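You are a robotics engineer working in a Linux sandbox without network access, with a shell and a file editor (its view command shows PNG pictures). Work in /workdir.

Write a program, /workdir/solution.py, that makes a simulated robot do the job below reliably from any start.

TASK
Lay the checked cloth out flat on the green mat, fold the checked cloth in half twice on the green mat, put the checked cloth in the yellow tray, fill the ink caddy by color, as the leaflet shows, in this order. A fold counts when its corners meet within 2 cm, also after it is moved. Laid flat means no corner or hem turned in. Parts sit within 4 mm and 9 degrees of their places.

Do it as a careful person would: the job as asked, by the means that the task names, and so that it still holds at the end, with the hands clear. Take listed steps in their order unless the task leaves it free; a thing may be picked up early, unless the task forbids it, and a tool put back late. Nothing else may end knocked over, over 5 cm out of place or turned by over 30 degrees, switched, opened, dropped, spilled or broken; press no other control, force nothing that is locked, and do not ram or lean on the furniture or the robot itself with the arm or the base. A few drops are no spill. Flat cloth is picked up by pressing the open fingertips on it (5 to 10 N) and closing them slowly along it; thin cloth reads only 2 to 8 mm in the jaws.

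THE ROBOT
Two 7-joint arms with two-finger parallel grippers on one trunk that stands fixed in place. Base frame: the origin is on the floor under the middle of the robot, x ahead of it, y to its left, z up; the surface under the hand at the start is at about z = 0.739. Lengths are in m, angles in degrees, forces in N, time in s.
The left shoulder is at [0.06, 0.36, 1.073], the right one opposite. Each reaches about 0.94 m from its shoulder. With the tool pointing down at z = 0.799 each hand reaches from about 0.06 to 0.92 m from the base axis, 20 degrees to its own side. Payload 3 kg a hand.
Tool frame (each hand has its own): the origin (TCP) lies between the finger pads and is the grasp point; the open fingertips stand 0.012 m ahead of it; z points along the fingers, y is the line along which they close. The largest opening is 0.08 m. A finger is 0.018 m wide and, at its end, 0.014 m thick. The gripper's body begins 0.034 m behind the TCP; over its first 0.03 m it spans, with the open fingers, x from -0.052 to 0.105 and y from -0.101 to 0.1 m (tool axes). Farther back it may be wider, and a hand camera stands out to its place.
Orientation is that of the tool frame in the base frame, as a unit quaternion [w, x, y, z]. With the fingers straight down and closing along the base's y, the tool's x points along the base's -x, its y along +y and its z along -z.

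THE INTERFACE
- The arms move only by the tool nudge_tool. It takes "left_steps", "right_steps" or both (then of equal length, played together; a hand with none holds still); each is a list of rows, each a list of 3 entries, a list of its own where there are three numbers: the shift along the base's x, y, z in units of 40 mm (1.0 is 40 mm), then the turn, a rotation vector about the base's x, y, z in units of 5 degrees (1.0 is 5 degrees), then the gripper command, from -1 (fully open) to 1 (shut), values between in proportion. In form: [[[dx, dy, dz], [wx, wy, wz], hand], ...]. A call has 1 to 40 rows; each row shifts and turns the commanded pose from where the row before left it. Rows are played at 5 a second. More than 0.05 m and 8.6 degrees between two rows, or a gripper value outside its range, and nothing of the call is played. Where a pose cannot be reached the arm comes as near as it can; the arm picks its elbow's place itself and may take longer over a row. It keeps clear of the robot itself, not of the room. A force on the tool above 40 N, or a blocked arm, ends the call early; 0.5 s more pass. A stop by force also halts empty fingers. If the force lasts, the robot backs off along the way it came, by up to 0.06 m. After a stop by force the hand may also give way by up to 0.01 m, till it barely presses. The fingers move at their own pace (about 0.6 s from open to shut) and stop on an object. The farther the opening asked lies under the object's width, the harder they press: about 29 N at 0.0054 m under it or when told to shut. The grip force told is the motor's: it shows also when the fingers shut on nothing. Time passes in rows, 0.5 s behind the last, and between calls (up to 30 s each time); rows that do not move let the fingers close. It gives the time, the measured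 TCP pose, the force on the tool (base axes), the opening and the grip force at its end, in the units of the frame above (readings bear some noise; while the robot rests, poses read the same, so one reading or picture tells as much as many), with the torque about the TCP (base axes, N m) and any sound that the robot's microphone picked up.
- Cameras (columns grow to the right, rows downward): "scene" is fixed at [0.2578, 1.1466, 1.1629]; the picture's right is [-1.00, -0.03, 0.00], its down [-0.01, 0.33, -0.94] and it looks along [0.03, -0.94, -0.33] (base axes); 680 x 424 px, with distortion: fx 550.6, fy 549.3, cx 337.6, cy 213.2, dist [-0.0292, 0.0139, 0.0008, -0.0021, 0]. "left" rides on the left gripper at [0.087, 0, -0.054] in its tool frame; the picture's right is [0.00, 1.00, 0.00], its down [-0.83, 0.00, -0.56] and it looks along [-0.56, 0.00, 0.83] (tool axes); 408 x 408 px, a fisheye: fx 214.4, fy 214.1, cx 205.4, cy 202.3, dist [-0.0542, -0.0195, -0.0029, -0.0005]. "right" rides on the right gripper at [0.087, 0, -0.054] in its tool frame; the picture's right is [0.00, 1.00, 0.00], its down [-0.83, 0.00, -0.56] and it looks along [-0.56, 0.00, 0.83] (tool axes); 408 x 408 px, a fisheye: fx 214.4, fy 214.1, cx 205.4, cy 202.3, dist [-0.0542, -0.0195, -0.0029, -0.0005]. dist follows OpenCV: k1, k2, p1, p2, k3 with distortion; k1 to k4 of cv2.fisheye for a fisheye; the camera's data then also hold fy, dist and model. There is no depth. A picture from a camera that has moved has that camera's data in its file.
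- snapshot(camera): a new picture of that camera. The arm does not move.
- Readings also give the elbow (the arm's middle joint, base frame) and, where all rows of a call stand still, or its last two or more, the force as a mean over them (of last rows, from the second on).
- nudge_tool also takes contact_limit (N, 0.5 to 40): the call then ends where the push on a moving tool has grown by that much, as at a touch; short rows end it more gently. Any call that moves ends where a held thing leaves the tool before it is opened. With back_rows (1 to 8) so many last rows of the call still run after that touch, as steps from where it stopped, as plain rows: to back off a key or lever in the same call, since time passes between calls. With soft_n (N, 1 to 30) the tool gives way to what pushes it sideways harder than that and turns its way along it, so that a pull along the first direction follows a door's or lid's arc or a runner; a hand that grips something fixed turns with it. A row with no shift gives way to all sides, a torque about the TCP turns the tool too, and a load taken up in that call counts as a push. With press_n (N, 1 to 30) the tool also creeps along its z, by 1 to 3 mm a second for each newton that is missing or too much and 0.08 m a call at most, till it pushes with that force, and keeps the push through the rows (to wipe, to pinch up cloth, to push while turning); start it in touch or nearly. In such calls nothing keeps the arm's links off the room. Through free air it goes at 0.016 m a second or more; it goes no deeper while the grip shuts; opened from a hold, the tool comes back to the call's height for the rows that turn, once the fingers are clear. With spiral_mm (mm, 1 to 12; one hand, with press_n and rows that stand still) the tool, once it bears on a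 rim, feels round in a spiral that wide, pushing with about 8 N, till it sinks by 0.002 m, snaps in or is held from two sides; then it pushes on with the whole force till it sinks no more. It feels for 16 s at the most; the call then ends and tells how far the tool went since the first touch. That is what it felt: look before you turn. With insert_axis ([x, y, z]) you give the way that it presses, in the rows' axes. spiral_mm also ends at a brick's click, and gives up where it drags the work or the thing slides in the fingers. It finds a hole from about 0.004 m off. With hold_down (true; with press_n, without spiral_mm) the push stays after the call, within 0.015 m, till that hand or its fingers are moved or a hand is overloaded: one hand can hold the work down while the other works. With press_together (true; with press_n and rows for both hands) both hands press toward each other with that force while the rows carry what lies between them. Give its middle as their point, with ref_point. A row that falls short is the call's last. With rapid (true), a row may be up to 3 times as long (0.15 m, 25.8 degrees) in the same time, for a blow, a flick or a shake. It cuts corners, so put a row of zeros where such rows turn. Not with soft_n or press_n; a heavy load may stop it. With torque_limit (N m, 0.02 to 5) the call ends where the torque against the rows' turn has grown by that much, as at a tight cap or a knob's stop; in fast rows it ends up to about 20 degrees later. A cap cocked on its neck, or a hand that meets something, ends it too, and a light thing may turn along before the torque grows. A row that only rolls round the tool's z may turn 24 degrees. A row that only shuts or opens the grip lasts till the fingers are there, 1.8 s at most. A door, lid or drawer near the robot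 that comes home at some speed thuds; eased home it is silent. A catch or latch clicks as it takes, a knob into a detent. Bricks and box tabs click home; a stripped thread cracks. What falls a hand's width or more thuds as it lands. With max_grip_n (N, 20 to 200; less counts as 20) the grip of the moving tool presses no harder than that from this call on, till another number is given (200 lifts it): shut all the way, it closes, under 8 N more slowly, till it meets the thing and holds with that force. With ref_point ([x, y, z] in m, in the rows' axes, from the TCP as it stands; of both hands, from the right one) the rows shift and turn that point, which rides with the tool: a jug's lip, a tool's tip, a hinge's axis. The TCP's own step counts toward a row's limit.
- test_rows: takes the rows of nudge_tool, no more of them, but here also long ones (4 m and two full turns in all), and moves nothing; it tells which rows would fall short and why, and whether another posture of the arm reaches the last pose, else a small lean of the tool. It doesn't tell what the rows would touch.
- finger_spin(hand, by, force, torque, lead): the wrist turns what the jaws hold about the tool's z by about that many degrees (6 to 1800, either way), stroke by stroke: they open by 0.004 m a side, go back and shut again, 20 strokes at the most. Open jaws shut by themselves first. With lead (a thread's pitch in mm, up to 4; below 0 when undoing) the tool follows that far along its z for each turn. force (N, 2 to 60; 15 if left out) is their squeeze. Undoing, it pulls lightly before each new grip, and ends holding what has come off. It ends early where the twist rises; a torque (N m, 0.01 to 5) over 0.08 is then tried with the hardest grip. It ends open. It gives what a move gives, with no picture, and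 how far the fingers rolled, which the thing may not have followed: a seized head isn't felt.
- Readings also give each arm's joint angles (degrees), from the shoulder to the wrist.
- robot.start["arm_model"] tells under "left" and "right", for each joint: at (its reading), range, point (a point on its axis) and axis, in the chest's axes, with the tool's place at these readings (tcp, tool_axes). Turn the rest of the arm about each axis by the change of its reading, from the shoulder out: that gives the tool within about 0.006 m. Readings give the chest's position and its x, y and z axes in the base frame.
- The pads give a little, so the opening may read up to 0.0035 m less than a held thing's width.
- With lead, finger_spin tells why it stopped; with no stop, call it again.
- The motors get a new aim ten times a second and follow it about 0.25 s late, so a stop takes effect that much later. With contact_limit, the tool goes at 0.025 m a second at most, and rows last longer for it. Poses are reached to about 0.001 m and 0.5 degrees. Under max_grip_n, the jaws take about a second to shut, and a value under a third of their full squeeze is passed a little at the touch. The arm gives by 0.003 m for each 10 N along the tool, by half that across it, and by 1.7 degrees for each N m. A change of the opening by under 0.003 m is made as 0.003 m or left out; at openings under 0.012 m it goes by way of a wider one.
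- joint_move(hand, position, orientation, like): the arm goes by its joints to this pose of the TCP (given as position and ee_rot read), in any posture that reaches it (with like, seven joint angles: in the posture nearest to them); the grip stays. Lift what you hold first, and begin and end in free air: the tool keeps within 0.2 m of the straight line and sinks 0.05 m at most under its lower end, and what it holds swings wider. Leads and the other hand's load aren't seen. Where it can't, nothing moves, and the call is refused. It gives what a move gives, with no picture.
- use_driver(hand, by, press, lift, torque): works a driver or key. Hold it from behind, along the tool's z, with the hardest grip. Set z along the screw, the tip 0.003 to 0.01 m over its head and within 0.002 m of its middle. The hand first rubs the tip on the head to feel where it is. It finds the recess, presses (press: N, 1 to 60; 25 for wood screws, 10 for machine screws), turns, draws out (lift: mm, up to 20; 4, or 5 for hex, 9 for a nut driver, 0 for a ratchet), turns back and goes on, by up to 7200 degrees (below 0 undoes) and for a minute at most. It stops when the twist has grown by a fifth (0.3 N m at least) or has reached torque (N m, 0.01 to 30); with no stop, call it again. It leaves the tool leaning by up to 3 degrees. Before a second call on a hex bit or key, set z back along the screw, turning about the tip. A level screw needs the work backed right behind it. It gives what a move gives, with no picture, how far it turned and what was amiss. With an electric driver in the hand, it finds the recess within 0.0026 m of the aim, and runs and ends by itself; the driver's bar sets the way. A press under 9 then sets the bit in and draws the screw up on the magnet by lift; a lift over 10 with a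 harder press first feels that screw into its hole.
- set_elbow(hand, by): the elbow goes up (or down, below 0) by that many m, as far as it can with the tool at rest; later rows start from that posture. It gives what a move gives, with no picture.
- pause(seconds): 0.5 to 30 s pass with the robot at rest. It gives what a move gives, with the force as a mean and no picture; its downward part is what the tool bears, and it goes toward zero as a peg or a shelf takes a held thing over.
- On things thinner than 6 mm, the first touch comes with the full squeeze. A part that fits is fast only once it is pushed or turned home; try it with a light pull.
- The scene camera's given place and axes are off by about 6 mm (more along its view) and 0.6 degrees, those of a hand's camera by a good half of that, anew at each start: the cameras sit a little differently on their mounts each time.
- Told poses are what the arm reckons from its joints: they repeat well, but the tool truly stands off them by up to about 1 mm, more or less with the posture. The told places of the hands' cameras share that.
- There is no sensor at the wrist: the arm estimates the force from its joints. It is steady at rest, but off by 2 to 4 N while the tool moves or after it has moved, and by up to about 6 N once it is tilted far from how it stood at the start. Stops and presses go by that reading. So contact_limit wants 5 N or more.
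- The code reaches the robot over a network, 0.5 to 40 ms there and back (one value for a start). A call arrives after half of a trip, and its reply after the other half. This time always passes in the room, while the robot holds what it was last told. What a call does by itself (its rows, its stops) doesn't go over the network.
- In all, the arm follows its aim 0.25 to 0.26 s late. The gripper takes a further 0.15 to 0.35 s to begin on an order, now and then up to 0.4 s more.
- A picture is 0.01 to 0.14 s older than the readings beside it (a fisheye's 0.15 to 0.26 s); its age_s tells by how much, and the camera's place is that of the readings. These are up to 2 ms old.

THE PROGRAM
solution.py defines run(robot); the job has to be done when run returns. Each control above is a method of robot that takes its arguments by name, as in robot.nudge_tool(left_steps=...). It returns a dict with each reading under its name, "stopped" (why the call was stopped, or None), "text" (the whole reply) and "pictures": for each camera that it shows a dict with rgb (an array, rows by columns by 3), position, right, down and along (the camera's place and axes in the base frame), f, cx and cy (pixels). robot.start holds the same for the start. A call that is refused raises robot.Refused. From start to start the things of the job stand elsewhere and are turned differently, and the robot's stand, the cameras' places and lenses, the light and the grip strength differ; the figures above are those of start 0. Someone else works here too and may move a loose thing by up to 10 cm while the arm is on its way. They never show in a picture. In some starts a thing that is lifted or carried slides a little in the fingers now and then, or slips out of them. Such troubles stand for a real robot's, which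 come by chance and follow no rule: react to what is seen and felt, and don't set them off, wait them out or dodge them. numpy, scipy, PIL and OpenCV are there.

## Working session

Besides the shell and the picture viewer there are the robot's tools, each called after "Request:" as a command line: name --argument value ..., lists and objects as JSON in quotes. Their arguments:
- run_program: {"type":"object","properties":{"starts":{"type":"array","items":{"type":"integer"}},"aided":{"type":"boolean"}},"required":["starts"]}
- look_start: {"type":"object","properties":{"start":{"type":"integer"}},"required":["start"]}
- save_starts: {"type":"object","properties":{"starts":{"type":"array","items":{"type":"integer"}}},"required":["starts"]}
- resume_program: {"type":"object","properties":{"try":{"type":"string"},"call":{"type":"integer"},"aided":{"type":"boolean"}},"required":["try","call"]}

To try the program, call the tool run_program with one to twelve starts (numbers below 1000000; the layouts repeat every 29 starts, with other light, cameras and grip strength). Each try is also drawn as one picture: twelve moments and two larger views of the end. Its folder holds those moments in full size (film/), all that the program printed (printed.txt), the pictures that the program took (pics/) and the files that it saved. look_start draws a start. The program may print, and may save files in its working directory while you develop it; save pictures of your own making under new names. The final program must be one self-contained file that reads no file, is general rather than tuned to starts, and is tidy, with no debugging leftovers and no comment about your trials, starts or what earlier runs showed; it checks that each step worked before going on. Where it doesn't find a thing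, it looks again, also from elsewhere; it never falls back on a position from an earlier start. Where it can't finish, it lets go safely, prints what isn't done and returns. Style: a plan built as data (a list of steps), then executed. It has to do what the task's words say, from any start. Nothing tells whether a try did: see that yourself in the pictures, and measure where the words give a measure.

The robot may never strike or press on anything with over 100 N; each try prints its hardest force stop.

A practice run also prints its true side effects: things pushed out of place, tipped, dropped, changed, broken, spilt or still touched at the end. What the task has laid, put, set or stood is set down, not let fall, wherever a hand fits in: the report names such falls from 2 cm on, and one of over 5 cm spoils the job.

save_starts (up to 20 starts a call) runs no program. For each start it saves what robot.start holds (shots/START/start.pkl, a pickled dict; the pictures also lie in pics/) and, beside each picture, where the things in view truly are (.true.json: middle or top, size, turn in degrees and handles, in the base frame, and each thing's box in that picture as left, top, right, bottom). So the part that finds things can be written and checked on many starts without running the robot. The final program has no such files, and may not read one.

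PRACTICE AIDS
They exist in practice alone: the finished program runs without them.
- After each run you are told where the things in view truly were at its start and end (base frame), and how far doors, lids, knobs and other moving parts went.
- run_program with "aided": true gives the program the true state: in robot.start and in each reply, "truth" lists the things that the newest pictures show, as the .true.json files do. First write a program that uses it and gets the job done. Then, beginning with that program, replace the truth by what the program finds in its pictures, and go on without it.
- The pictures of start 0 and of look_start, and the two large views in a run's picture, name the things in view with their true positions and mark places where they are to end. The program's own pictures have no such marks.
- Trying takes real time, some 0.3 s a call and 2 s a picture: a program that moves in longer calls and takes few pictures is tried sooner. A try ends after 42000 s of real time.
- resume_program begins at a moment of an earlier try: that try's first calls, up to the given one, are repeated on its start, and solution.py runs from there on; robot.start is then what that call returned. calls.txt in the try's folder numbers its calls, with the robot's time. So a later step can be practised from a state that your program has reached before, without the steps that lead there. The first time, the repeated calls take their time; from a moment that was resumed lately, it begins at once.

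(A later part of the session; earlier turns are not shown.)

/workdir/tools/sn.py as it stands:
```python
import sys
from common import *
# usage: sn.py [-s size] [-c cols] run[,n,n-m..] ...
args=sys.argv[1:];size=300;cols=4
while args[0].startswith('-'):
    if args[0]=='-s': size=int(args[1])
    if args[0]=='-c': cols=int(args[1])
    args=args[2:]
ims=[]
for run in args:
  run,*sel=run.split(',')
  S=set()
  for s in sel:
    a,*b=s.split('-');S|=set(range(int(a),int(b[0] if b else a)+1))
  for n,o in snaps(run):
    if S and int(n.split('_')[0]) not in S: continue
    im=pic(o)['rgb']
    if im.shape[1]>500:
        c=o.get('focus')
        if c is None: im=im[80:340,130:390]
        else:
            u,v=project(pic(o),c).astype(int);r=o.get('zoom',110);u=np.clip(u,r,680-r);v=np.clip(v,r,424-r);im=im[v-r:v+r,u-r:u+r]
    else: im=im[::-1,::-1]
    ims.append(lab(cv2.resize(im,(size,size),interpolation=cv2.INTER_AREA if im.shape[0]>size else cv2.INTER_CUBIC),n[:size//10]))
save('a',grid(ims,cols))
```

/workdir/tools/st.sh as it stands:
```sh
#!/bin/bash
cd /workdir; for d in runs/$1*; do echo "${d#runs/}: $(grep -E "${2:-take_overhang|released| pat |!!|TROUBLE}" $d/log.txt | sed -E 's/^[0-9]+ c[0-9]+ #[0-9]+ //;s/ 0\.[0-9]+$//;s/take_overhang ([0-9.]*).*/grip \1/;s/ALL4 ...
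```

Request:
run_program --starts '[0,5,7,1,2,3,9,11]' --aided true

```text
start 0: the program ran to its end; ended at 353 s after 203 calls; force stops 0; side effects: none; picture: runs/091_start0/film.png
truly, at the start (base frame, m): checked cloth middle [0.328, 0.424, 0.734], its own corners [[0.221, 0.569, 0.667], [0.217, 0.268, 0.691], [0.48, 0.283, 0.742], [0.459, 0.585, 0.74]], 89% lying open; green mat top [0.433, 0.11, 0.741], turned -91.0 degrees; yellow tray top [0.581, 0.479, 0.743], turned -79.0 degrees; pink ink cube middle [0.265, -0.217, 0.75], turned -97.0 degrees; pink dauber middle [0.362, -0.264, 0.765], turned -29.0 degrees; pink ink refill middle [0.402, -0.15, 0.769], turned -87.0 degrees; yellow ink cube middle [0.3, -0.275, 0.75], turned 171.0 degrees; yellow dauber middle [0.316, -0.115, 0.765], turned -15.0 degrees; yellow ink refill middle [0.414, -0.245, 0.769], turned -78.0 degrees; blue ink cube middle [0.259, -0.155, 0.75], turned 32.0 degrees; blue dauber middle [0.318, -0.182, 0.765], turned -92.0 degrees; blue ink refill middle [0.356, -0.317, 0.769], turned -41.0 degrees; ink caddy leaflet middle [0.772, -0.036, 0.872], turned -104.0 degrees; oak ink caddy middle [0.526, -0.216, 0.75], turned -91.0 degrees; yellow tray middle [0.581, 0.479, 0.753], turned -79.0 degrees
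truly, at the end (base frame, m): checked cloth middle [0.588, 0.493, 0.75], its own corners [[0.54, 0.41, 0.745], [0.533, 0.415, 0.755], [0.539, 0.414, 0.754], [0.547, 0.414, 0.75]], 27% lying open; green mat top [0.433, 0.11, 0.741], turned -91.0 degrees; yellow tray top [0.581, 0.479, 0.743], turned -79.0 degrees; pink ink cube middle [0.265, -0.217, 0.75], turned -97.0 degrees; pink dauber middle [0.362, -0.264, 0.765], turned -29.0 degrees; pink ink refill middle [0.402, -0.15, 0.769], turned -87.0 degrees; yellow ink cube middle [0.3, -0.275, 0.75], turned 171.0 degrees; yellow dauber middle [0.316, -0.115, 0.765], turned -15.0 degrees; yellow ink refill middle [0.414, -0.245, 0.769], turned -78.0 degrees; blue ink cube middle [0.259, -0.155, 0.75], turned 32.0 degrees; blue dauber middle [0.318, -0.182, 0.765], turned -92.0 degrees; blue ink refill middle [0.356, -0.317, 0.769], turned -41.0 degrees; yellow tray middle [0.581, 0.479, 0.753], turned -79.0 degrees; folded blue baby t-shirt middle [0.438, 0.704, 0.768]; folded blue baby t-shirt middle [0.432, 0.698, 0.749]; oak ink caddy middle [0.526, -0.216, 0.75], turned -91.0 degrees

start 5: the program ran to its end; ended at 328 s after 196 calls; force stops 0; side effects: none; picture: runs/091_start5/film.png
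truly, at the start (base frame, m): checked cloth middle [0.365, 0.325, 0.732], its own corners [[0.281, 0.491, 0.668], [0.256, 0.192, 0.665], [0.488, 0.16, 0.743], [0.519, 0.461, 0.741]], 83% lying open; green mat top [0.449, -0.013, 0.742], turned -96.0 degrees; yellow tray top [0.659, 0.288, 0.744], turned -105.0 degrees; pink ink cube middle [0.335, -0.282, 0.75], turned 35.0 degrees; pink dauber middle [0.379, -0.371, 0.766], turned 0.0 degrees; pink ink refill middle [0.405, -0.255, 0.77], turned 51.0 degrees; yellow ink cube middle [0.23, -0.397, 0.75], turned 109.0 degrees; yellow dauber middle [0.276, -0.313, 0.766], turned -92.0 degrees; yellow ink refill middle [0.304, -0.402, 0.77], turned 77.0 degrees; blue ink cube middle [0.276, -0.242, 0.75], turned -88.0 degrees; blue dauber middle [0.33, -0.348, 0.766], turned 88.0 degrees; blue ink refill middle [0.223, -0.264, 0.77], turned -114.0 degrees; ink caddy leaflet middle [0.771, -0.235, 0.873], turned -90.0 degrees; oak ink caddy middle [0.512, -0.346, 0.751], turned -96.0 degrees; yellow tray middle [0.659, 0.288, 0.754], turned -105.0 degrees
truly, at the end (base frame, m): checked cloth middle [0.655, 0.286, 0.751], its own corners [[0.574, 0.234, 0.745], [0.571, 0.239, 0.752], [0.573, 0.237, 0.751], [0.577, 0.231, 0.746]], 27% lying open; green mat top [0.449, -0.013, 0.742], turned -96.0 degrees; yellow tray top [0.659, 0.288, 0.744], turned -105.0 degrees; pink ink cube middle [0.335, -0.282, 0.75], turned 35.0 degrees; pink dauber middle [0.379, -0.371, 0.766], turned 0.0 degrees; pink ink refill middle [0.405, -0.255, 0.77], turned 51.0 degrees; yellow ink cube middle [0.23, -0.397, 0.75], turned 109.0 degrees; yellow dauber middle [0.276, -0.313, 0.766], turned -92.0 degrees; yellow ink refill middle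 [0.304, -0.402, 0.77], turned 77.0 degrees; blue ink cube middle [0.276, -0.242, 0.75], turned -88.0 degrees; blue dauber middle [0.33, -0.348, 0.766], turned 88.0 degrees; blue ink refill middle [0.223, -0.264, 0.77], turned -114.0 degrees; yellow tray middle [0.659, 0.288, 0.754], turned -105.0 degrees; oak ink caddy middle [0.512, -0.346, 0.751], turned -96.0 degrees; folded blue baby t-shirt middle [0.505, 0.579, 0.769]; folded blue baby t-shirt middle [0.499, 0.573, 0.749]

start 7: the program ran to its end; ended at 338 s after 199 calls; force stops 0; side effects: none; picture: runs/091_start7/film.png
truly, at the start (base frame, m): checked cloth middle [0.627, 0.322, 0.735], its own corners [[0.534, 0.498, 0.689], [0.515, 0.198, 0.665], [0.743, 0.151, 0.744], [0.79, 0.45, 0.742]], 86% lying open; green mat top [0.715, -0.021, 0.743], turned -94.0 degrees; yellow tray top [0.883, 0.296, 0.745], turned -95.0 degrees; pink ink cube middle [0.62, -0.446, 0.752], turned -3.0 degrees; pink dauber middle [0.556, -0.293, 0.767], turned -155.0 degrees; pink ink refill middle [0.558, -0.361, 0.771], turned -154.0 degrees; yellow ink cube middle [0.538, -0.417, 0.752], turned -50.0 degrees; yellow dauber middle [0.646, -0.24, 0.767], turned 27.0 degrees; yellow ink refill middle [0.625, -0.372, 0.771], turned -96.0 degrees; blue ink cube middle [0.67, -0.396, 0.752], turned -172.0 degrees; blue dauber middle [0.661, -0.32, 0.767], turned 61.0 degrees; blue ink refill middle [0.673, -0.448, 0.771], turned -91.0 degrees; oak ink caddy middle [0.787, -0.352, 0.752], turned -94.0 degrees
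truly, at the end (base frame, m): checked cloth middle [0.887, 0.302, 0.751], its own corners [[0.807, 0.239, 0.746], [0.806, 0.243, 0.757], [0.815, 0.229, 0.754], [0.82, 0.243, 0.748]], 28% lying open; green mat top [0.715, -0.021, 0.743], turned -94.0 degrees; yellow tray top [0.883, 0.296, 0.745], turned -95.0 degrees; pink ink cube middle [0.62, -0.446, 0.752], turned -3.0 degrees; pink dauber middle [0.556, -0.293, 0.767], turned -155.0 degrees; pink ink refill middle [0.558, -0.361, 0.771], turned -154.0 degrees; yellow ink cube middle [0.538, -0.417, 0.752], turned -50.0 degrees; yellow dauber middle [0.646, -0.24, 0.767], turned 27.0 degrees; yellow ink refill middle [0.625, -0.372, 0.771], turned -96.0 degrees; blue ink cube middle [0.67, -0.396, 0.752], turned -172.0 degrees; blue dauber middle [0.661, -0.32, 0.767], turned 61.0 degrees; blue ink refill middle [0.673, -0.448, 0.771], turned -91.0 degrees; yellow tray middle [0.883, 0.296, 0.755], turned -95.0 degrees; folded blue baby t-shirt middle [0.756, 0.572, 0.77]; folded blue baby t-shirt middle [0.75, 0.566, 0.751]

start 1: the program ran to its end; ended at 261 s after 156 calls; force stops 0; side effects: ink cloth is still touched; picture: runs/091_start1/film.png
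truly, at the start (base frame, m): checked cloth middle [0.368, 0.483, 0.728], its own corners [[0.255, 0.632, 0.669], [0.271, 0.331, 0.674], [0.52, 0.344, 0.736], [0.498, 0.645, 0.734]], 88% lying open; green mat top [0.493, 0.154, 0.735], turned -87.0 degrees; yellow tray top [0.636, 0.489, 0.737], turned -98.0 degrees; pink ink cube middle [0.346, -0.169, 0.744], turned 147.0 degrees; pink dauber middle [0.404, -0.158, 0.759], turned 121.0 degrees; pink ink refill middle [0.467, -0.12, 0.763], turned -83.0 degrees; yellow ink cube middle [0.329, -0.251, 0.744], turned -7.0 degrees; yellow dauber middle [0.39, -0.102, 0.759], turned -155.0 degrees; yellow ink refill middle [0.459, -0.168, 0.763], turned -171.0 degrees; blue ink cube middle [0.455, -0.219, 0.744], turned 49.0 degrees; blue dauber middle [0.397, -0.262, 0.759], turned -72.0 degrees; blue ink refill middle [0.464, -0.279, 0.763], turned -136.0 degrees; yellow tray middle [0.636, 0.489, 0.747], turned -98.0 degrees; oak ink caddy middle [0.605, -0.166, 0.744], turned -87.0 degrees; folded blue baby t-shirt middle [0.462, 0.747, 0.762]
truly, at the end (base frame, m): checked cloth middle [0.371, 0.065, 0.74], its own corners [[0.275, 0.072, 0.734], [0.284, 0.053, 0.773], [0.284, 0.045, 0.771], [0.283, 0.07, 0.736]], 29% lying open; green mat top [0.493, 0.154, 0.735], turned -87.0 degrees; yellow tray top [0.636, 0.489, 0.737], turned -98.0 degrees; pink ink cube middle [0.346, -0.169, 0.744], turned 147.0 degrees; pink dauber middle [0.404, -0.158, 0.759], turned 121.0 degrees; pink ink refill middle [0.467, -0.12, 0.763], turned -83.0 degrees; yellow ink cube middle [0.329, -0.251, 0.744], turned -7.0 degrees; yellow dauber middle [0.39, -0.102, 0.759], turned -155.0 degrees; yellow ink refill middle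 [0.459, -0.168, 0.763], turned -171.0 degrees; blue ink cube middle [0.455, -0.219, 0.744], turned 49.0 degrees; blue dauber middle [0.397, -0.262, 0.759], turned -72.0 degrees; blue ink refill middle [0.464, -0.279, 0.763], turned -136.0 degrees; oak ink caddy middle [0.605, -0.166, 0.744], turned -87.0 degrees; blue album page middle [0.667, -0.559, 0.738], turned -88.0 degrees
CRASH Trouble('the fingers did not catch all layers of the cloth') [('stow', 1103), ('_t', 1938), ('_w', 1896), ('take_overhang', 925)]

start 2: the program ran to its end; ended at 319 s after 188 calls; force stops 0; side effects: none; picture: runs/091_start2/film.png
truly, at the start (base frame, m): checked cloth middle [0.51, 0.307, 0.736], its own corners [[0.386, 0.465, 0.695], [0.42, 0.168, 0.667], [0.654, 0.159, 0.744], [0.639, 0.458, 0.761]], 86% lying open; green mat top [0.653, 0.005, 0.743], turned -84.0 degrees; yellow tray top [0.749, 0.385, 0.745], turned -82.0 degrees; pink ink cube middle [0.603, -0.45, 0.751], turned 2.0 degrees; pink dauber middle [0.613, -0.398, 0.767], turned -86.0 degrees; pink ink refill middle [0.542, -0.25, 0.771], turned 33.0 degrees; yellow ink cube middle [0.528, -0.401, 0.751], turned -85.0 degrees; yellow dauber middle [0.556, -0.331, 0.767], turned 116.0 degrees; yellow ink refill middle [0.657, -0.344, 0.771], turned 4.0 degrees; blue ink cube middle [0.61, -0.257, 0.751], turned 98.0 degrees; blue dauber middle [0.659, -0.257, 0.767], turned -86.0 degrees; blue ink refill middle [0.683, -0.407, 0.771], turned -60.0 degrees; yellow tray middle [0.749, 0.385, 0.755], turned -82.0 degrees; oak ink caddy middle [0.786, -0.307, 0.752], turned -84.0 degrees
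truly, at the end (base frame, m): checked cloth middle [0.746, 0.387, 0.75], its own corners [[0.686, 0.307, 0.746], [0.686, 0.31, 0.754], [0.69, 0.305, 0.752], [0.695, 0.312, 0.747]], 27% lying open; green mat top [0.653, 0.005, 0.743], turned -84.0 degrees; yellow tray top [0.749, 0.385, 0.745], turned -82.0 degrees; pink ink cube middle [0.603, -0.45, 0.751], turned 2.0 degrees; pink dauber middle [0.613, -0.398, 0.767], turned -86.0 degrees; pink ink refill middle [0.542, -0.25, 0.771], turned 33.0 degrees; yellow ink cube middle [0.528, -0.401, 0.751], turned -85.0 degrees; yellow dauber middle [0.556, -0.331, 0.767], turned 116.0 degrees; yellow ink refill middle [0.657, -0.344, 0.771], turned 4.0 degrees; blue ink cube middle [0.61, -0.257, 0.751], turned 98.0 degrees; blue dauber middle [0.659, -0.257, 0.767], turned -86.0 degrees; blue ink refill middle [0.683, -0.407, 0.771], turned -60.0 degrees; yellow tray middle [0.749, 0.385, 0.755], turned -82.0 degrees; folded blue baby t-shirt middle [0.584, 0.595, 0.769]; folded blue baby t-shirt middle [0.579, 0.588, 0.75]; ink caddy leaflet middle [0.969, 0.036, 0.873], turned -89.0 degrees

start 3: the program ran to its end; ended at 273 s after 160 calls; force stops 0; side effects: ink cloth is still touched; picture: runs/091_start3/film.png
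truly, at the start (base frame, m): checked cloth middle [0.618, 0.273, 0.731], its own corners [[0.529, 0.449, 0.682], [0.5, 0.151, 0.663], [0.731, 0.099, 0.741], [0.784, 0.397, 0.738]], 86% lying open; green mat top [0.689, -0.094, 0.739], turned -97.0 degrees; yellow tray top [0.88, 0.222, 0.741], turned -109.0 degrees; pink ink cube middle [0.485, -0.4, 0.747], turned -158.0 degrees; pink dauber middle [0.611, -0.484, 0.763], turned 113.0 degrees; pink ink refill middle [0.617, -0.405, 0.767], turned 163.0 degrees; yellow ink cube middle [0.472, -0.463, 0.747], turned 125.0 degrees; yellow dauber middle [0.621, -0.361, 0.763], turned 176.0 degrees; yellow ink refill middle [0.545, -0.464, 0.767], turned 87.0 degrees; blue ink cube middle [0.533, -0.348, 0.747], turned -96.0 degrees; blue dauber middle [0.569, -0.409, 0.763], turned -173.0 degrees; blue ink refill middle [0.641, -0.309, 0.767], turned 3.0 degrees; yellow tray middle [0.88, 0.222, 0.751], turned -109.0 degrees; oak ink caddy middle [0.749, -0.428, 0.748], turned -97.0 degrees
truly, at the end (base frame, m): checked cloth middle [0.68, -0.151, 0.742], its own corners [[0.748, -0.23, 0.74], [0.748, -0.224, 0.747], [0.761, -0.22, 0.743], [0.743, -0.223, 0.742]], 28% lying open; green mat top [0.689, -0.094, 0.739], turned -97.0 degrees; yellow tray top [0.88, 0.222, 0.741], turned -109.0 degrees; pink ink cube middle [0.485, -0.4, 0.747], turned -158.0 degrees; pink dauber middle [0.611, -0.484, 0.763], turned 113.0 degrees; pink ink refill middle [0.617, -0.405, 0.767], turned 163.0 degrees; yellow ink cube middle [0.472, -0.463, 0.747], turned 125.0 degrees; yellow dauber middle [0.621, -0.361, 0.763], turned 176.0 degrees; yellow ink refill middle [0.545, -0.464, 0.767], turned 87.0 degrees; blue ink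 cube middle [0.533, -0.348, 0.747], turned -96.0 degrees; blue dauber middle [0.569, -0.409, 0.763], turned -173.0 degrees; blue ink refill middle [0.641, -0.309, 0.767], turned 3.0 degrees; oak ink caddy middle [0.749, -0.428, 0.748], turned -97.0 degrees; ink caddy leaflet middle [0.981, -0.297, 0.87], turned -95.0 degrees; yellow tray middle [0.88, 0.222, 0.751], turned -109.0 degrees
CRASH Trouble('the fingers met no surface') [('turn_about', 906), ('_w', 1896), ('slide', 882), ('land', 818)]

start 9: the program ran to its end; ended at 283 s after 177 calls; force stops 0; side effects: none; picture: runs/091_start9/film.png
truly, at the start (base frame, m): checked cloth middle [0.47, 0.434, 0.748], its own corners [[0.359, 0.582, 0.684], [0.361, 0.284, 0.698], [0.622, 0.301, 0.751], [0.596, 0.592, 0.78]], 84% lying open; green mat top [0.583, 0.126, 0.75], turned -89.0 degrees; yellow tray top [0.675, 0.472, 0.752], turned -92.0 degrees; pink ink cube middle [0.425, -0.186, 0.758], turned -110.0 degrees; pink dauber middle [0.496, -0.255, 0.774], turned -93.0 degrees; pink ink refill middle [0.486, -0.195, 0.778], turned -4.0 degrees; yellow ink cube middle [0.438, -0.264, 0.758], turned 162.0 degrees; yellow dauber middle [0.559, -0.132, 0.774], turned -91.0 degrees; yellow ink refill middle [0.503, -0.094, 0.778], turned 106.0 degrees; blue ink cube middle [0.435, -0.12, 0.758], turned 167.0 degrees; blue dauber middle [0.567, -0.188, 0.774], turned 41.0 degrees; blue ink refill middle [0.551, -0.246, 0.778], turned -86.0 degrees; oak ink caddy middle [0.683, -0.198, 0.759], turned -89.0 degrees; yellow tray middle [0.675, 0.472, 0.762], turned -92.0 degrees; ink caddy leaflet middle [0.921, 0.01, 0.88], turned -100.0 degrees
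truly, at the end (base frame, m): checked cloth middle [0.68, 0.476, 0.757], its own corners [[0.604, 0.404, 0.753], [0.61, 0.419, 0.762], [0.609, 0.406, 0.759], [0.613, 0.402, 0.754]], 26% lying open; green mat top [0.583, 0.126, 0.75], turned -89.0 degrees; yellow tray top [0.675, 0.472, 0.752], turned -92.0 degrees; pink ink cube middle [0.425, -0.186, 0.758], turned -110.0 degrees; pink dauber middle [0.496, -0.255, 0.774], turned -93.0 degrees; pink ink refill middle [0.486, -0.195, 0.778], turned -4.0 degrees; yellow ink cube middle [0.438, -0.264, 0.758], turned 162.0 degrees; yellow dauber middle [0.559, -0.132, 0.774], turned -91.0 degrees; yellow ink refill middle [0.503, -0.094, 0.778], turned 106.0 degrees; blue ink cube middle [0.435, -0.12, 0.758], turned 167.0 degrees; blue dauber middle [0.567, -0.188, 0.774], turned 41.0 degrees; blue ink refill middle [0.551, -0.246, 0.778], turned -86.0 degrees; yellow tray middle [0.675, 0.472, 0.762], turned -92.0 degrees; folded blue baby t-shirt middle [0.572, 0.72, 0.776]; folded blue baby t-shirt middle [0.567, 0.714, 0.757]; oak ink caddy middle [0.683, -0.198, 0.759], turned -89.0 degrees

start 11: the program ran to its end; ended at 308 s after 193 calls; force stops 0; side effects: none; picture: runs/091_start11/film.png
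truly, at the start (base frame, m): checked cloth middle [0.451, 0.392, 0.727], its own corners [[0.341, 0.535, 0.66], [0.342, 0.234, 0.686], [0.607, 0.255, 0.735], [0.579, 0.556, 0.733]], 90% lying open; green mat top [0.561, 0.062, 0.734], turned -90.0 degrees; yellow tray top [0.708, 0.434, 0.736], turned -95.0 degrees; pink ink cube middle [0.409, -0.253, 0.742], turned -110.0 degrees; pink dauber middle [0.539, -0.321, 0.758], turned -89.0 degrees; pink ink refill middle [0.546, -0.223, 0.762], turned -165.0 degrees; yellow ink cube middle [0.428, -0.386, 0.742], turned -45.0 degrees; yellow dauber middle [0.524, -0.156, 0.759], turned 158.0 degrees; yellow ink refill middle [0.519, -0.278, 0.762], turned -167.0 degrees; blue ink cube middle [0.468, -0.154, 0.744], turned -49.0 degrees; blue dauber middle [0.49, -0.22, 0.758], turned -7.0 degrees; blue ink refill middle [0.426, -0.324, 0.762], turned 34.0 degrees; oak ink caddy middle [0.658, -0.263, 0.743], turned -90.0 degrees; yellow tray middle [0.708, 0.434, 0.746], turned -95.0 degrees; ink caddy leaflet middle [0.903, 0.0, 0.865], turned -94.0 degrees
truly, at the end (base frame, m): checked cloth middle [0.71, 0.44, 0.741], its own corners [[0.64, 0.37, 0.737], [0.63, 0.375, 0.744], [0.635, 0.371, 0.741], [0.65, 0.372, 0.739]], 28% lying open; green mat top [0.561, 0.062, 0.734], turned -90.0 degrees; yellow tray top [0.708, 0.434, 0.736], turned -95.0 degrees; pink ink cube middle [0.409, -0.253, 0.742], turned -110.0 degrees; pink dauber middle [0.539, -0.321, 0.758], turned -89.0 degrees; pink ink refill middle [0.546, -0.223, 0.762], turned -165.0 degrees; yellow ink cube middle [0.428, -0.386, 0.742], turned -45.0 degrees; yellow dauber middle [0.524, -0.156, 0.759], turned 158.0 degrees; yellow ink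 refill middle [0.519, -0.278, 0.762], turned -167.0 degrees; blue ink cube middle [0.468, -0.154, 0.744], turned -49.0 degrees; blue dauber middle [0.49, -0.22, 0.758], turned -7.0 degrees; blue ink refill middle [0.426, -0.324, 0.762], turned 34.0 degrees; yellow tray middle [0.708, 0.434, 0.746], turned -95.0 degrees; folded blue baby t-shirt middle [0.557, 0.657, 0.761]; folded blue baby t-shirt middle [0.551, 0.65, 0.741]; oak ink caddy middle [0.658, -0.263, 0.743], turned -90.0 degrees
```

```bash
cd /workdir && tools/st.sh 091; cd tools; python3 sn.py -s 260 -c 4 $(for d in ../runs/091*; do echo $(basename $d),$(ls $d | grep '^snap.*_[lr]_' | tail -1 | cut -c5-7 | sed 's/^0*//'); done)
```

```text
091_start0: pat HALF (11,1,-2 -2,-2,-1) top 14|grip 2.8|rel 12 top 29|pat 14 (5,3,-2 5,11,-7 7,0,-9) top 20|grip 4.2|rel 15 top 27|pat 15 (6,-2,-1 14,-4,-5 6,-6,-10) top 27
091_start1: pat HALF (8,3,-2 -3,-6,-1) top 11|grip 2.5|rel 48 top 81|pat 34 (8,4,-2 -26,2,-1 -21,-6,-3) top 16|grip 2.7
091_start11: pat HALF (8,5,-2 -2,-7,-1) top 14|grip 2.7|rel 12 top 28|pat 18 (0,4,-4 -1,17,-5 4,9,-7) top 18|grip 4.5|rel 21 top 22|pat 21 (5,-4,-3 20,-1,-5 10,-4,-7) top 22
091_start2: pat HALF (8,3,-1 -1,-2,-1) top 13|grip 2.7|rel 13 top 24|pat 11 (6,4,-2 -4,4,-6 1,-4,-7) top 18|grip 4.3|rel 11 top 22|pat 12 (3,-6,-2 9,1,-7 0,-3,-8) top 23
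091_start3: pat HALF (7,6,-2 -4,-2,-1) top 12|grip 2.7|rel 18 top 22|pat 17 (12,6,-4 -4,1,-5 2,-5,-7) top 18|   !! 270.3 land.move.glide left hand out of reach, approached as far |   !! 271.0 land.move.glide left hand out of reach, approached as far |   !! 273.2 land.touch_down.glide left hand out of reach, approached a
091_start5: pat HALF (11,2,-2 -1,-4,-1) top 15|grip 2.9|rel 13 top 28|pat 13 (1,1,-2 6,5,-6 8,-6,-8) top 19|grip 4.7|rel 12 top 22|pat 12 (2,-1,-1 8,-6,-6 4,-4,-7) top 22
091_start7: pat HALF (11,5,-2 6,2,-1) top 12|grip 2.5|rel 16 top 35|pat 19 (13,13,-4 -2,12,-9 4,2,-11) top 22|grip 4.2|rel 17 top 29|pat 17 (10,-13,-3 14,1,-9 1,-4,-11) top 29
091_start9: pat HALF (9,-1,-1 -8,-3,0) top 18|grip 2.7|rel 16 top 28|pat 18 (12,0,-3 15,4,-8 15,-5,-9) top 19|grip 4.5|rel 19 top 26|pat 19 (-1,-13,-3 4,-17,-8 -5,-15,-9) top 26
```

View /workdir/v/a.png

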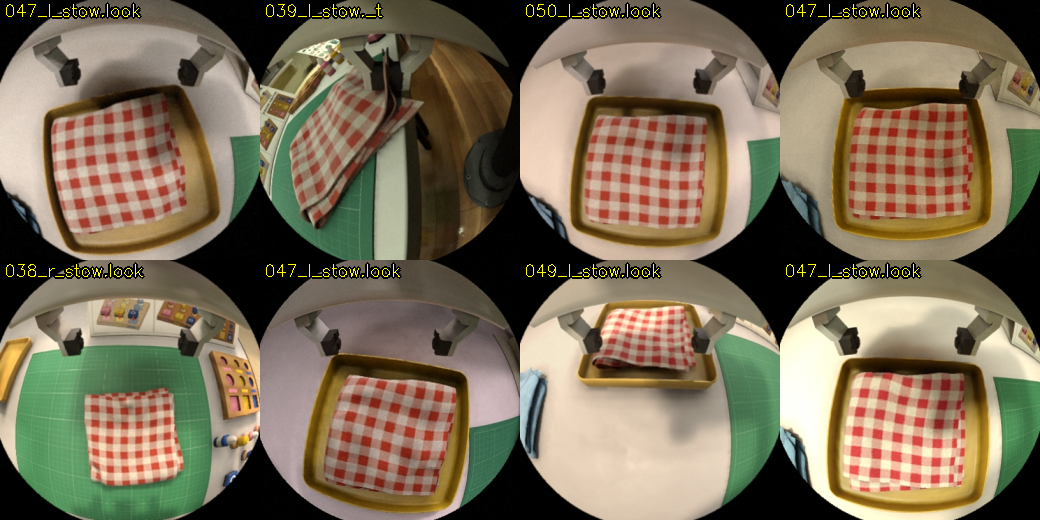

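```bash
cd /workdir && wc -l src/* && cat src/00_head.py src/10_geometry.py src/20_camera.py
```

```text
   31 src/00_head.py
  172 src/10_geometry.py
   76 src/20_camera.py
  137 src/30_arms.py
  253 src/40_table.py
  109 src/50_sight.py
  341 src/60_cloth.py
  305 src/70_parts.py
  397 src/80_caddy.py
 1821 total
"""Lay out, fold twice and stow the checked cloth, then fill the ink caddy by colour.

Lengths are in metres and angles in degrees, in the robot's base frame.
"""
from dataclasses import dataclass
from functools import cache
from itertools import product

import cv2
import numpy as np
from scipy import ndimage
from scipy.optimize import least_squares, minimize
from scipy.spatial import cKDTree
from scipy.spatial.transform import Rotation

HANDS = ("left", "right")
OTHER = {"left": "right", "right": "left"}
SIDE = {"left": 1.0, "right": -1.0}
UP = np.array([0.0, 0.0, 1.0])
ROUGH_TABLE_Z = 0.739
FULL_OPENING = 0.08
FINGERTIP = 0.013
FINGER_WIDTH = 0.018
FINGER_THICKNESS = 0.014
BODY_CORNERS = np.array(list(product((-0.052, 0.105), (-0.101, 0.101), (-0.034, -0.1))))


class Trouble(Exception):
    """Something did not go as it should."""


# ---------------------------------------------------------------- geometry

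def unit(v):
    v = np.asarray(v, float)
    return v / max(np.linalg.norm(v), 1e-12)


def heading(angle):
    return np.array([np.cos(np.radians(angle)), np.sin(np.radians(angle))])


def angle_of(v):
    return float(np.degrees(np.arctan2(v[1], v[0])))


def wrap(angle, period=360.0):
    return (angle + period / 2) % period - period / 2


def left_of(v):
    return np.array([-v[1], v[0]])


def at(xy, z):
    """Points of the plan view, lifted to the height z."""
    xy = np.asarray(xy, float)[..., :2]
    return np.concatenate([xy, np.broadcast_to(np.asarray(z, float)[..., None], xy[..., :1].shape)], -1)


def turn(axis, angle):
    return Rotation.from_rotvec(unit(axis) * np.radians(angle))


def facing(yaw, lean=0.0):
    """Fingers down with the camera behind them, seen along yaw; lean swings the fingertips ahead."""
    return turn(UP, yaw) * turn([0, 1, 0], 180.0 - lean)


@dataclass
class Pose:
    p: np.ndarray
    r: Rotation

    def shifted(self, shift):
        return Pose(self.p + shift, self.r)

    def raised(self, height):
        return self.shifted(UP * height)

    def turned(self, swing, pivot):
        return Pose(pivot + swing.apply(self.p - pivot), swing * self.r)

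    def towards(self, other, share):
        swing = (other.r * self.r.inv()).as_rotvec()
        return Pose(self.p + (other.p - self.p) * share, Rotation.from_rotvec(swing * share) * self.r)

    def gap(self, other):
        """Distance and angle to another pose."""
        return np.linalg.norm(other.p - self.p), np.degrees((other.r * self.r.inv()).magnitude())

    @property
    def yaw(self):
        return wrap(angle_of(self.r.apply([0, 1, 0])) - 90.0)

    @property
    def tip(self):
        return self.p + self.r.apply(UP) * FINGERTIP


def on_tips(xy, z, r):
    """The pose that has the fingertips over xy and their lowest edge at the height z."""
    edge = FINGER_WIDTH / 2 * abs(r.apply([1, 0, 0])[2])
    return Pose(at(xy, z + edge) - r.apply(UP) * FINGERTIP, r)


@dataclass
class Rect:
    """A rectangle in the plan view; size[0] lies along yaw."""
    centre: np.ndarray
    size: np.ndarray
    yaw: float

    @property
    def axes(self):
        return np.array([heading(self.yaw), heading(self.yaw + 90)])

    def world(self, local):
        return self.centre + np.asarray(local, float) @ self.axes

    def local(self, xy):
        return (np.asarray(xy, float)[..., :2] - self.centre) @ self.axes.T

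    def shifted(self, local):
        return Rect(self.world(local), self.size, self.yaw)

    def corners(self):
        return self.world(np.array([[1, 1], [-1, 1], [-1, -1], [1, -1]]) * self.size / 2)

    def inset(self, xy):
        """How far points lie inside the rectangle; below 0 for those outside."""
        return (self.size / 2 - np.abs(self.local(xy))).min(-1)

    def seen_along(self, yaw):
        """The same rectangle, described by the side that runs most nearly along yaw."""
        quarters = round(wrap(yaw - self.yaw) / 90)
        return Rect(self.centre, self.size[::-1] if quarters % 2 else self.size, wrap(self.yaw + 90 * quarters))

    @staticmethod
    def around(points):
        centre, size, yaw = cv2.minAreaRect(np.asarray(points, np.float32) * 1000)
        return Rect(np.array(centre) / 1000, np.array(size) / 1000, yaw)

    @staticmethod
    def along(outline):
        """The rectangle whose sides follow an outline best."""
        box = Rect.around(outline)

        def varied(v):
            return Rect(box.centre + v[:2] / 1000, box.size + v[2:4] / 1000, box.yaw + v[4])

        return varied(least_squares(lambda v: varied(v).inset(outline) * 1000, np.zeros(5), loss="soft_l1").x)


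class Grid:
    """A raster over a rectangle of the plan view."""

    def __init__(self, rect, cell):
        self.rect, self.cell = rect, cell
        self.shape = tuple(np.round(rect.size / cell).astype(int))
        self.xy = self.world(np.stack(np.indices(self.shape), -1))

    def world(self, index):
        return self.rect.world((np.asarray(index) - (np.array(self.shape) - 1) / 2) * self.cell)

    def index(self, xy):
        return self.rect.local(xy) / self.cell + (np.array(self.shape) - 1) / 2

    def read(self, raster, xy):
        """The raster's values at points; 0 outside it."""
        index = self.index(xy)
        values = ndimage.map_coordinates(raster.astype(np.float32), index.reshape(-1, 2).T, order=1)
        return values.reshape(index.shape[:-1])

    def disc(self, radius):
        across = 2 * max(1, round(radius / self.cell)) + 1
        return cv2.getStructuringElement(cv2.MORPH_ELLIPSE, (across, across))

    def grown(self, mask, radius):
        """The mask widened by radius, or narrowed where that is below 0."""
        operation = cv2.dilate if radius > 0 else cv2.erode
        return operation(mask.astype(np.uint8), self.disc(abs(radius)), borderValue=0) > 0

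    def closed(self, mask, radius):
        return self.grown(self.grown(mask, radius), -radius)

    def opened(self, mask, radius):
        return self.grown(self.grown(mask, -radius), radius)

    def area(self, mask):
        return mask.sum() * self.cell ** 2

    def patches(self, mask, least_area):
        """The connected parts of a mask, the largest first."""
        labels, _ = ndimage.label(mask)
        sizes = np.bincount(labels.ravel())[1:] * self.cell ** 2
        return [labels == k + 1 for k in np.argsort(-sizes) if sizes[k] >= least_area]

    def outline(self, mask):
        contours, _ = cv2.findContours(mask.astype(np.uint8), cv2.RETR_EXTERNAL, cv2.CHAIN_APPROX_NONE)
        return self.world(max(contours, key=len)[:, 0, ::-1])


# ---------------------------------------------------------------- cameras

MOUNT_SPREAD = np.array([0.003] * 3 + [0.005] * 3)


class Picture:
    """A hand camera's picture. The mount corrects the camera's told place: a shift and a turn in its own axes."""
    WIDEST_RAY = 1.03
    BODY_SLOPE = 0.34
    FINGER_BOXES = ((0.011, -0.002, 0.017, -0.011, 0.015), (0.014, 0.001, 0.030, -0.040, -0.008))

    def __init__(self, data, tool, opening, mount):
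        self.data, self.tool, self.opening = data, tool, opening
        self.rgb = np.asarray(data["rgb"], np.float32)
        self.focal = np.array([data["f"], data["fy"]])
        self.middle = np.array([data["cx"], data["cy"]])
        self.angles = np.linspace(0, 1.3, 400)
        self.radii = self.angles * np.polyval([*data["dist"][::-1], 1.0], self.angles ** 2)
        self.remount(mount)
        self.clear = self.unhidden_pixels()

    def remount(self, mount):
        told = Rotation.from_matrix(np.array([self.data[k] for k in ("right", "down", "along")]).T)
        self.eye = np.asarray(self.data["position"]) + told.apply(mount[:3])
        self.axes = (told * Rotation.from_rotvec(mount[3:])).as_matrix()

    def pixels(self, points):
        seen = (np.asarray(points) - self.eye) @ self.axes
        off_axis = np.maximum(np.hypot(seen[..., 0], seen[..., 1]), 1e-9)
        radius = np.interp(np.arctan2(off_axis, seen[..., 2]), self.angles, self.radii, right=3.0)
        return self.middle + self.focal * seen[..., :2] * (radius / off_axis)[..., None]

    def rays(self, pixels):
        spread = (np.asarray(pixels, float) - self.middle) / self.focal
        radius = np.maximum(np.linalg.norm(spread, axis=-1, keepdims=True), 1e-9)
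        angle = np.interp(radius, self.radii, self.angles)
        return np.concatenate([spread / radius * np.sin(angle), np.cos(angle)], -1) @ self.axes.T

    def on_level(self, pixels, z):
        rays = self.rays(pixels)
        return self.eye + rays * ((z - self.eye[2]) / np.minimum(rays[..., 2:], -1e-3))

    def unhidden_pixels(self):
        """The pixels inside the lens's circle that neither the fingers nor the gripper's body cover."""
        clear = np.zeros(self.rgb.shape[:2], np.uint8)
        radius = self.focal[0] * np.interp(self.WIDEST_RAY, self.angles, self.radii)
        cv2.circle(clear, tuple(np.round(self.middle).astype(int).tolist()), int(radius), 1, -1)
        for side, (half, inner, outer, back, front) in product((1, -1), self.FINGER_BOXES):
            box = np.array(list(product((-half, half), (inner, outer), (back, front))))
            box[:, 1] = side * (box[:, 1] + self.opening / 2)
            corners = self.pixels(self.tool.p + self.tool.r.apply(box))
            cv2.fillConvexPoly(clear, cv2.convexHull(np.round(corners).astype(np.int32)), 0)
        rays = self.rays(np.stack(np.indices(clear.shape)[::-1], -1)) @ self.tool.r.as_matrix()
        clear[rays[..., 2] < -self.BODY_SLOPE * rays[..., 0]] = 0
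        return clear

    def colours(self, points):
        """The colours seen at a 2-D array of points, and which of the points are in view."""
        pixels = self.pixels(points).astype(np.float32)
        return (cv2.remap(self.rgb, pixels, None, cv2.INTER_LINEAR, borderMode=cv2.BORDER_REPLICATE),
                cv2.remap(self.clear, pixels, None, cv2.INTER_NEAREST) > 0)


def plan_view(pictures, grid, z):
    """The level z as seen from above, each spot taken from the camera nearest to it."""
    rgb = np.zeros(grid.shape + (3,), np.float32)
    best = np.full(grid.shape, np.inf)
    points = at(grid.xy, z)
    for picture in pictures:
        colours, seen = picture.colours(points)
        distance = np.where(seen, np.linalg.norm(points - picture.eye, axis=-1), np.inf)
        rgb[distance < best] = colours[distance < best]
        best = np.minimum(best, distance)
    return rgb, np.isfinite(best)
```

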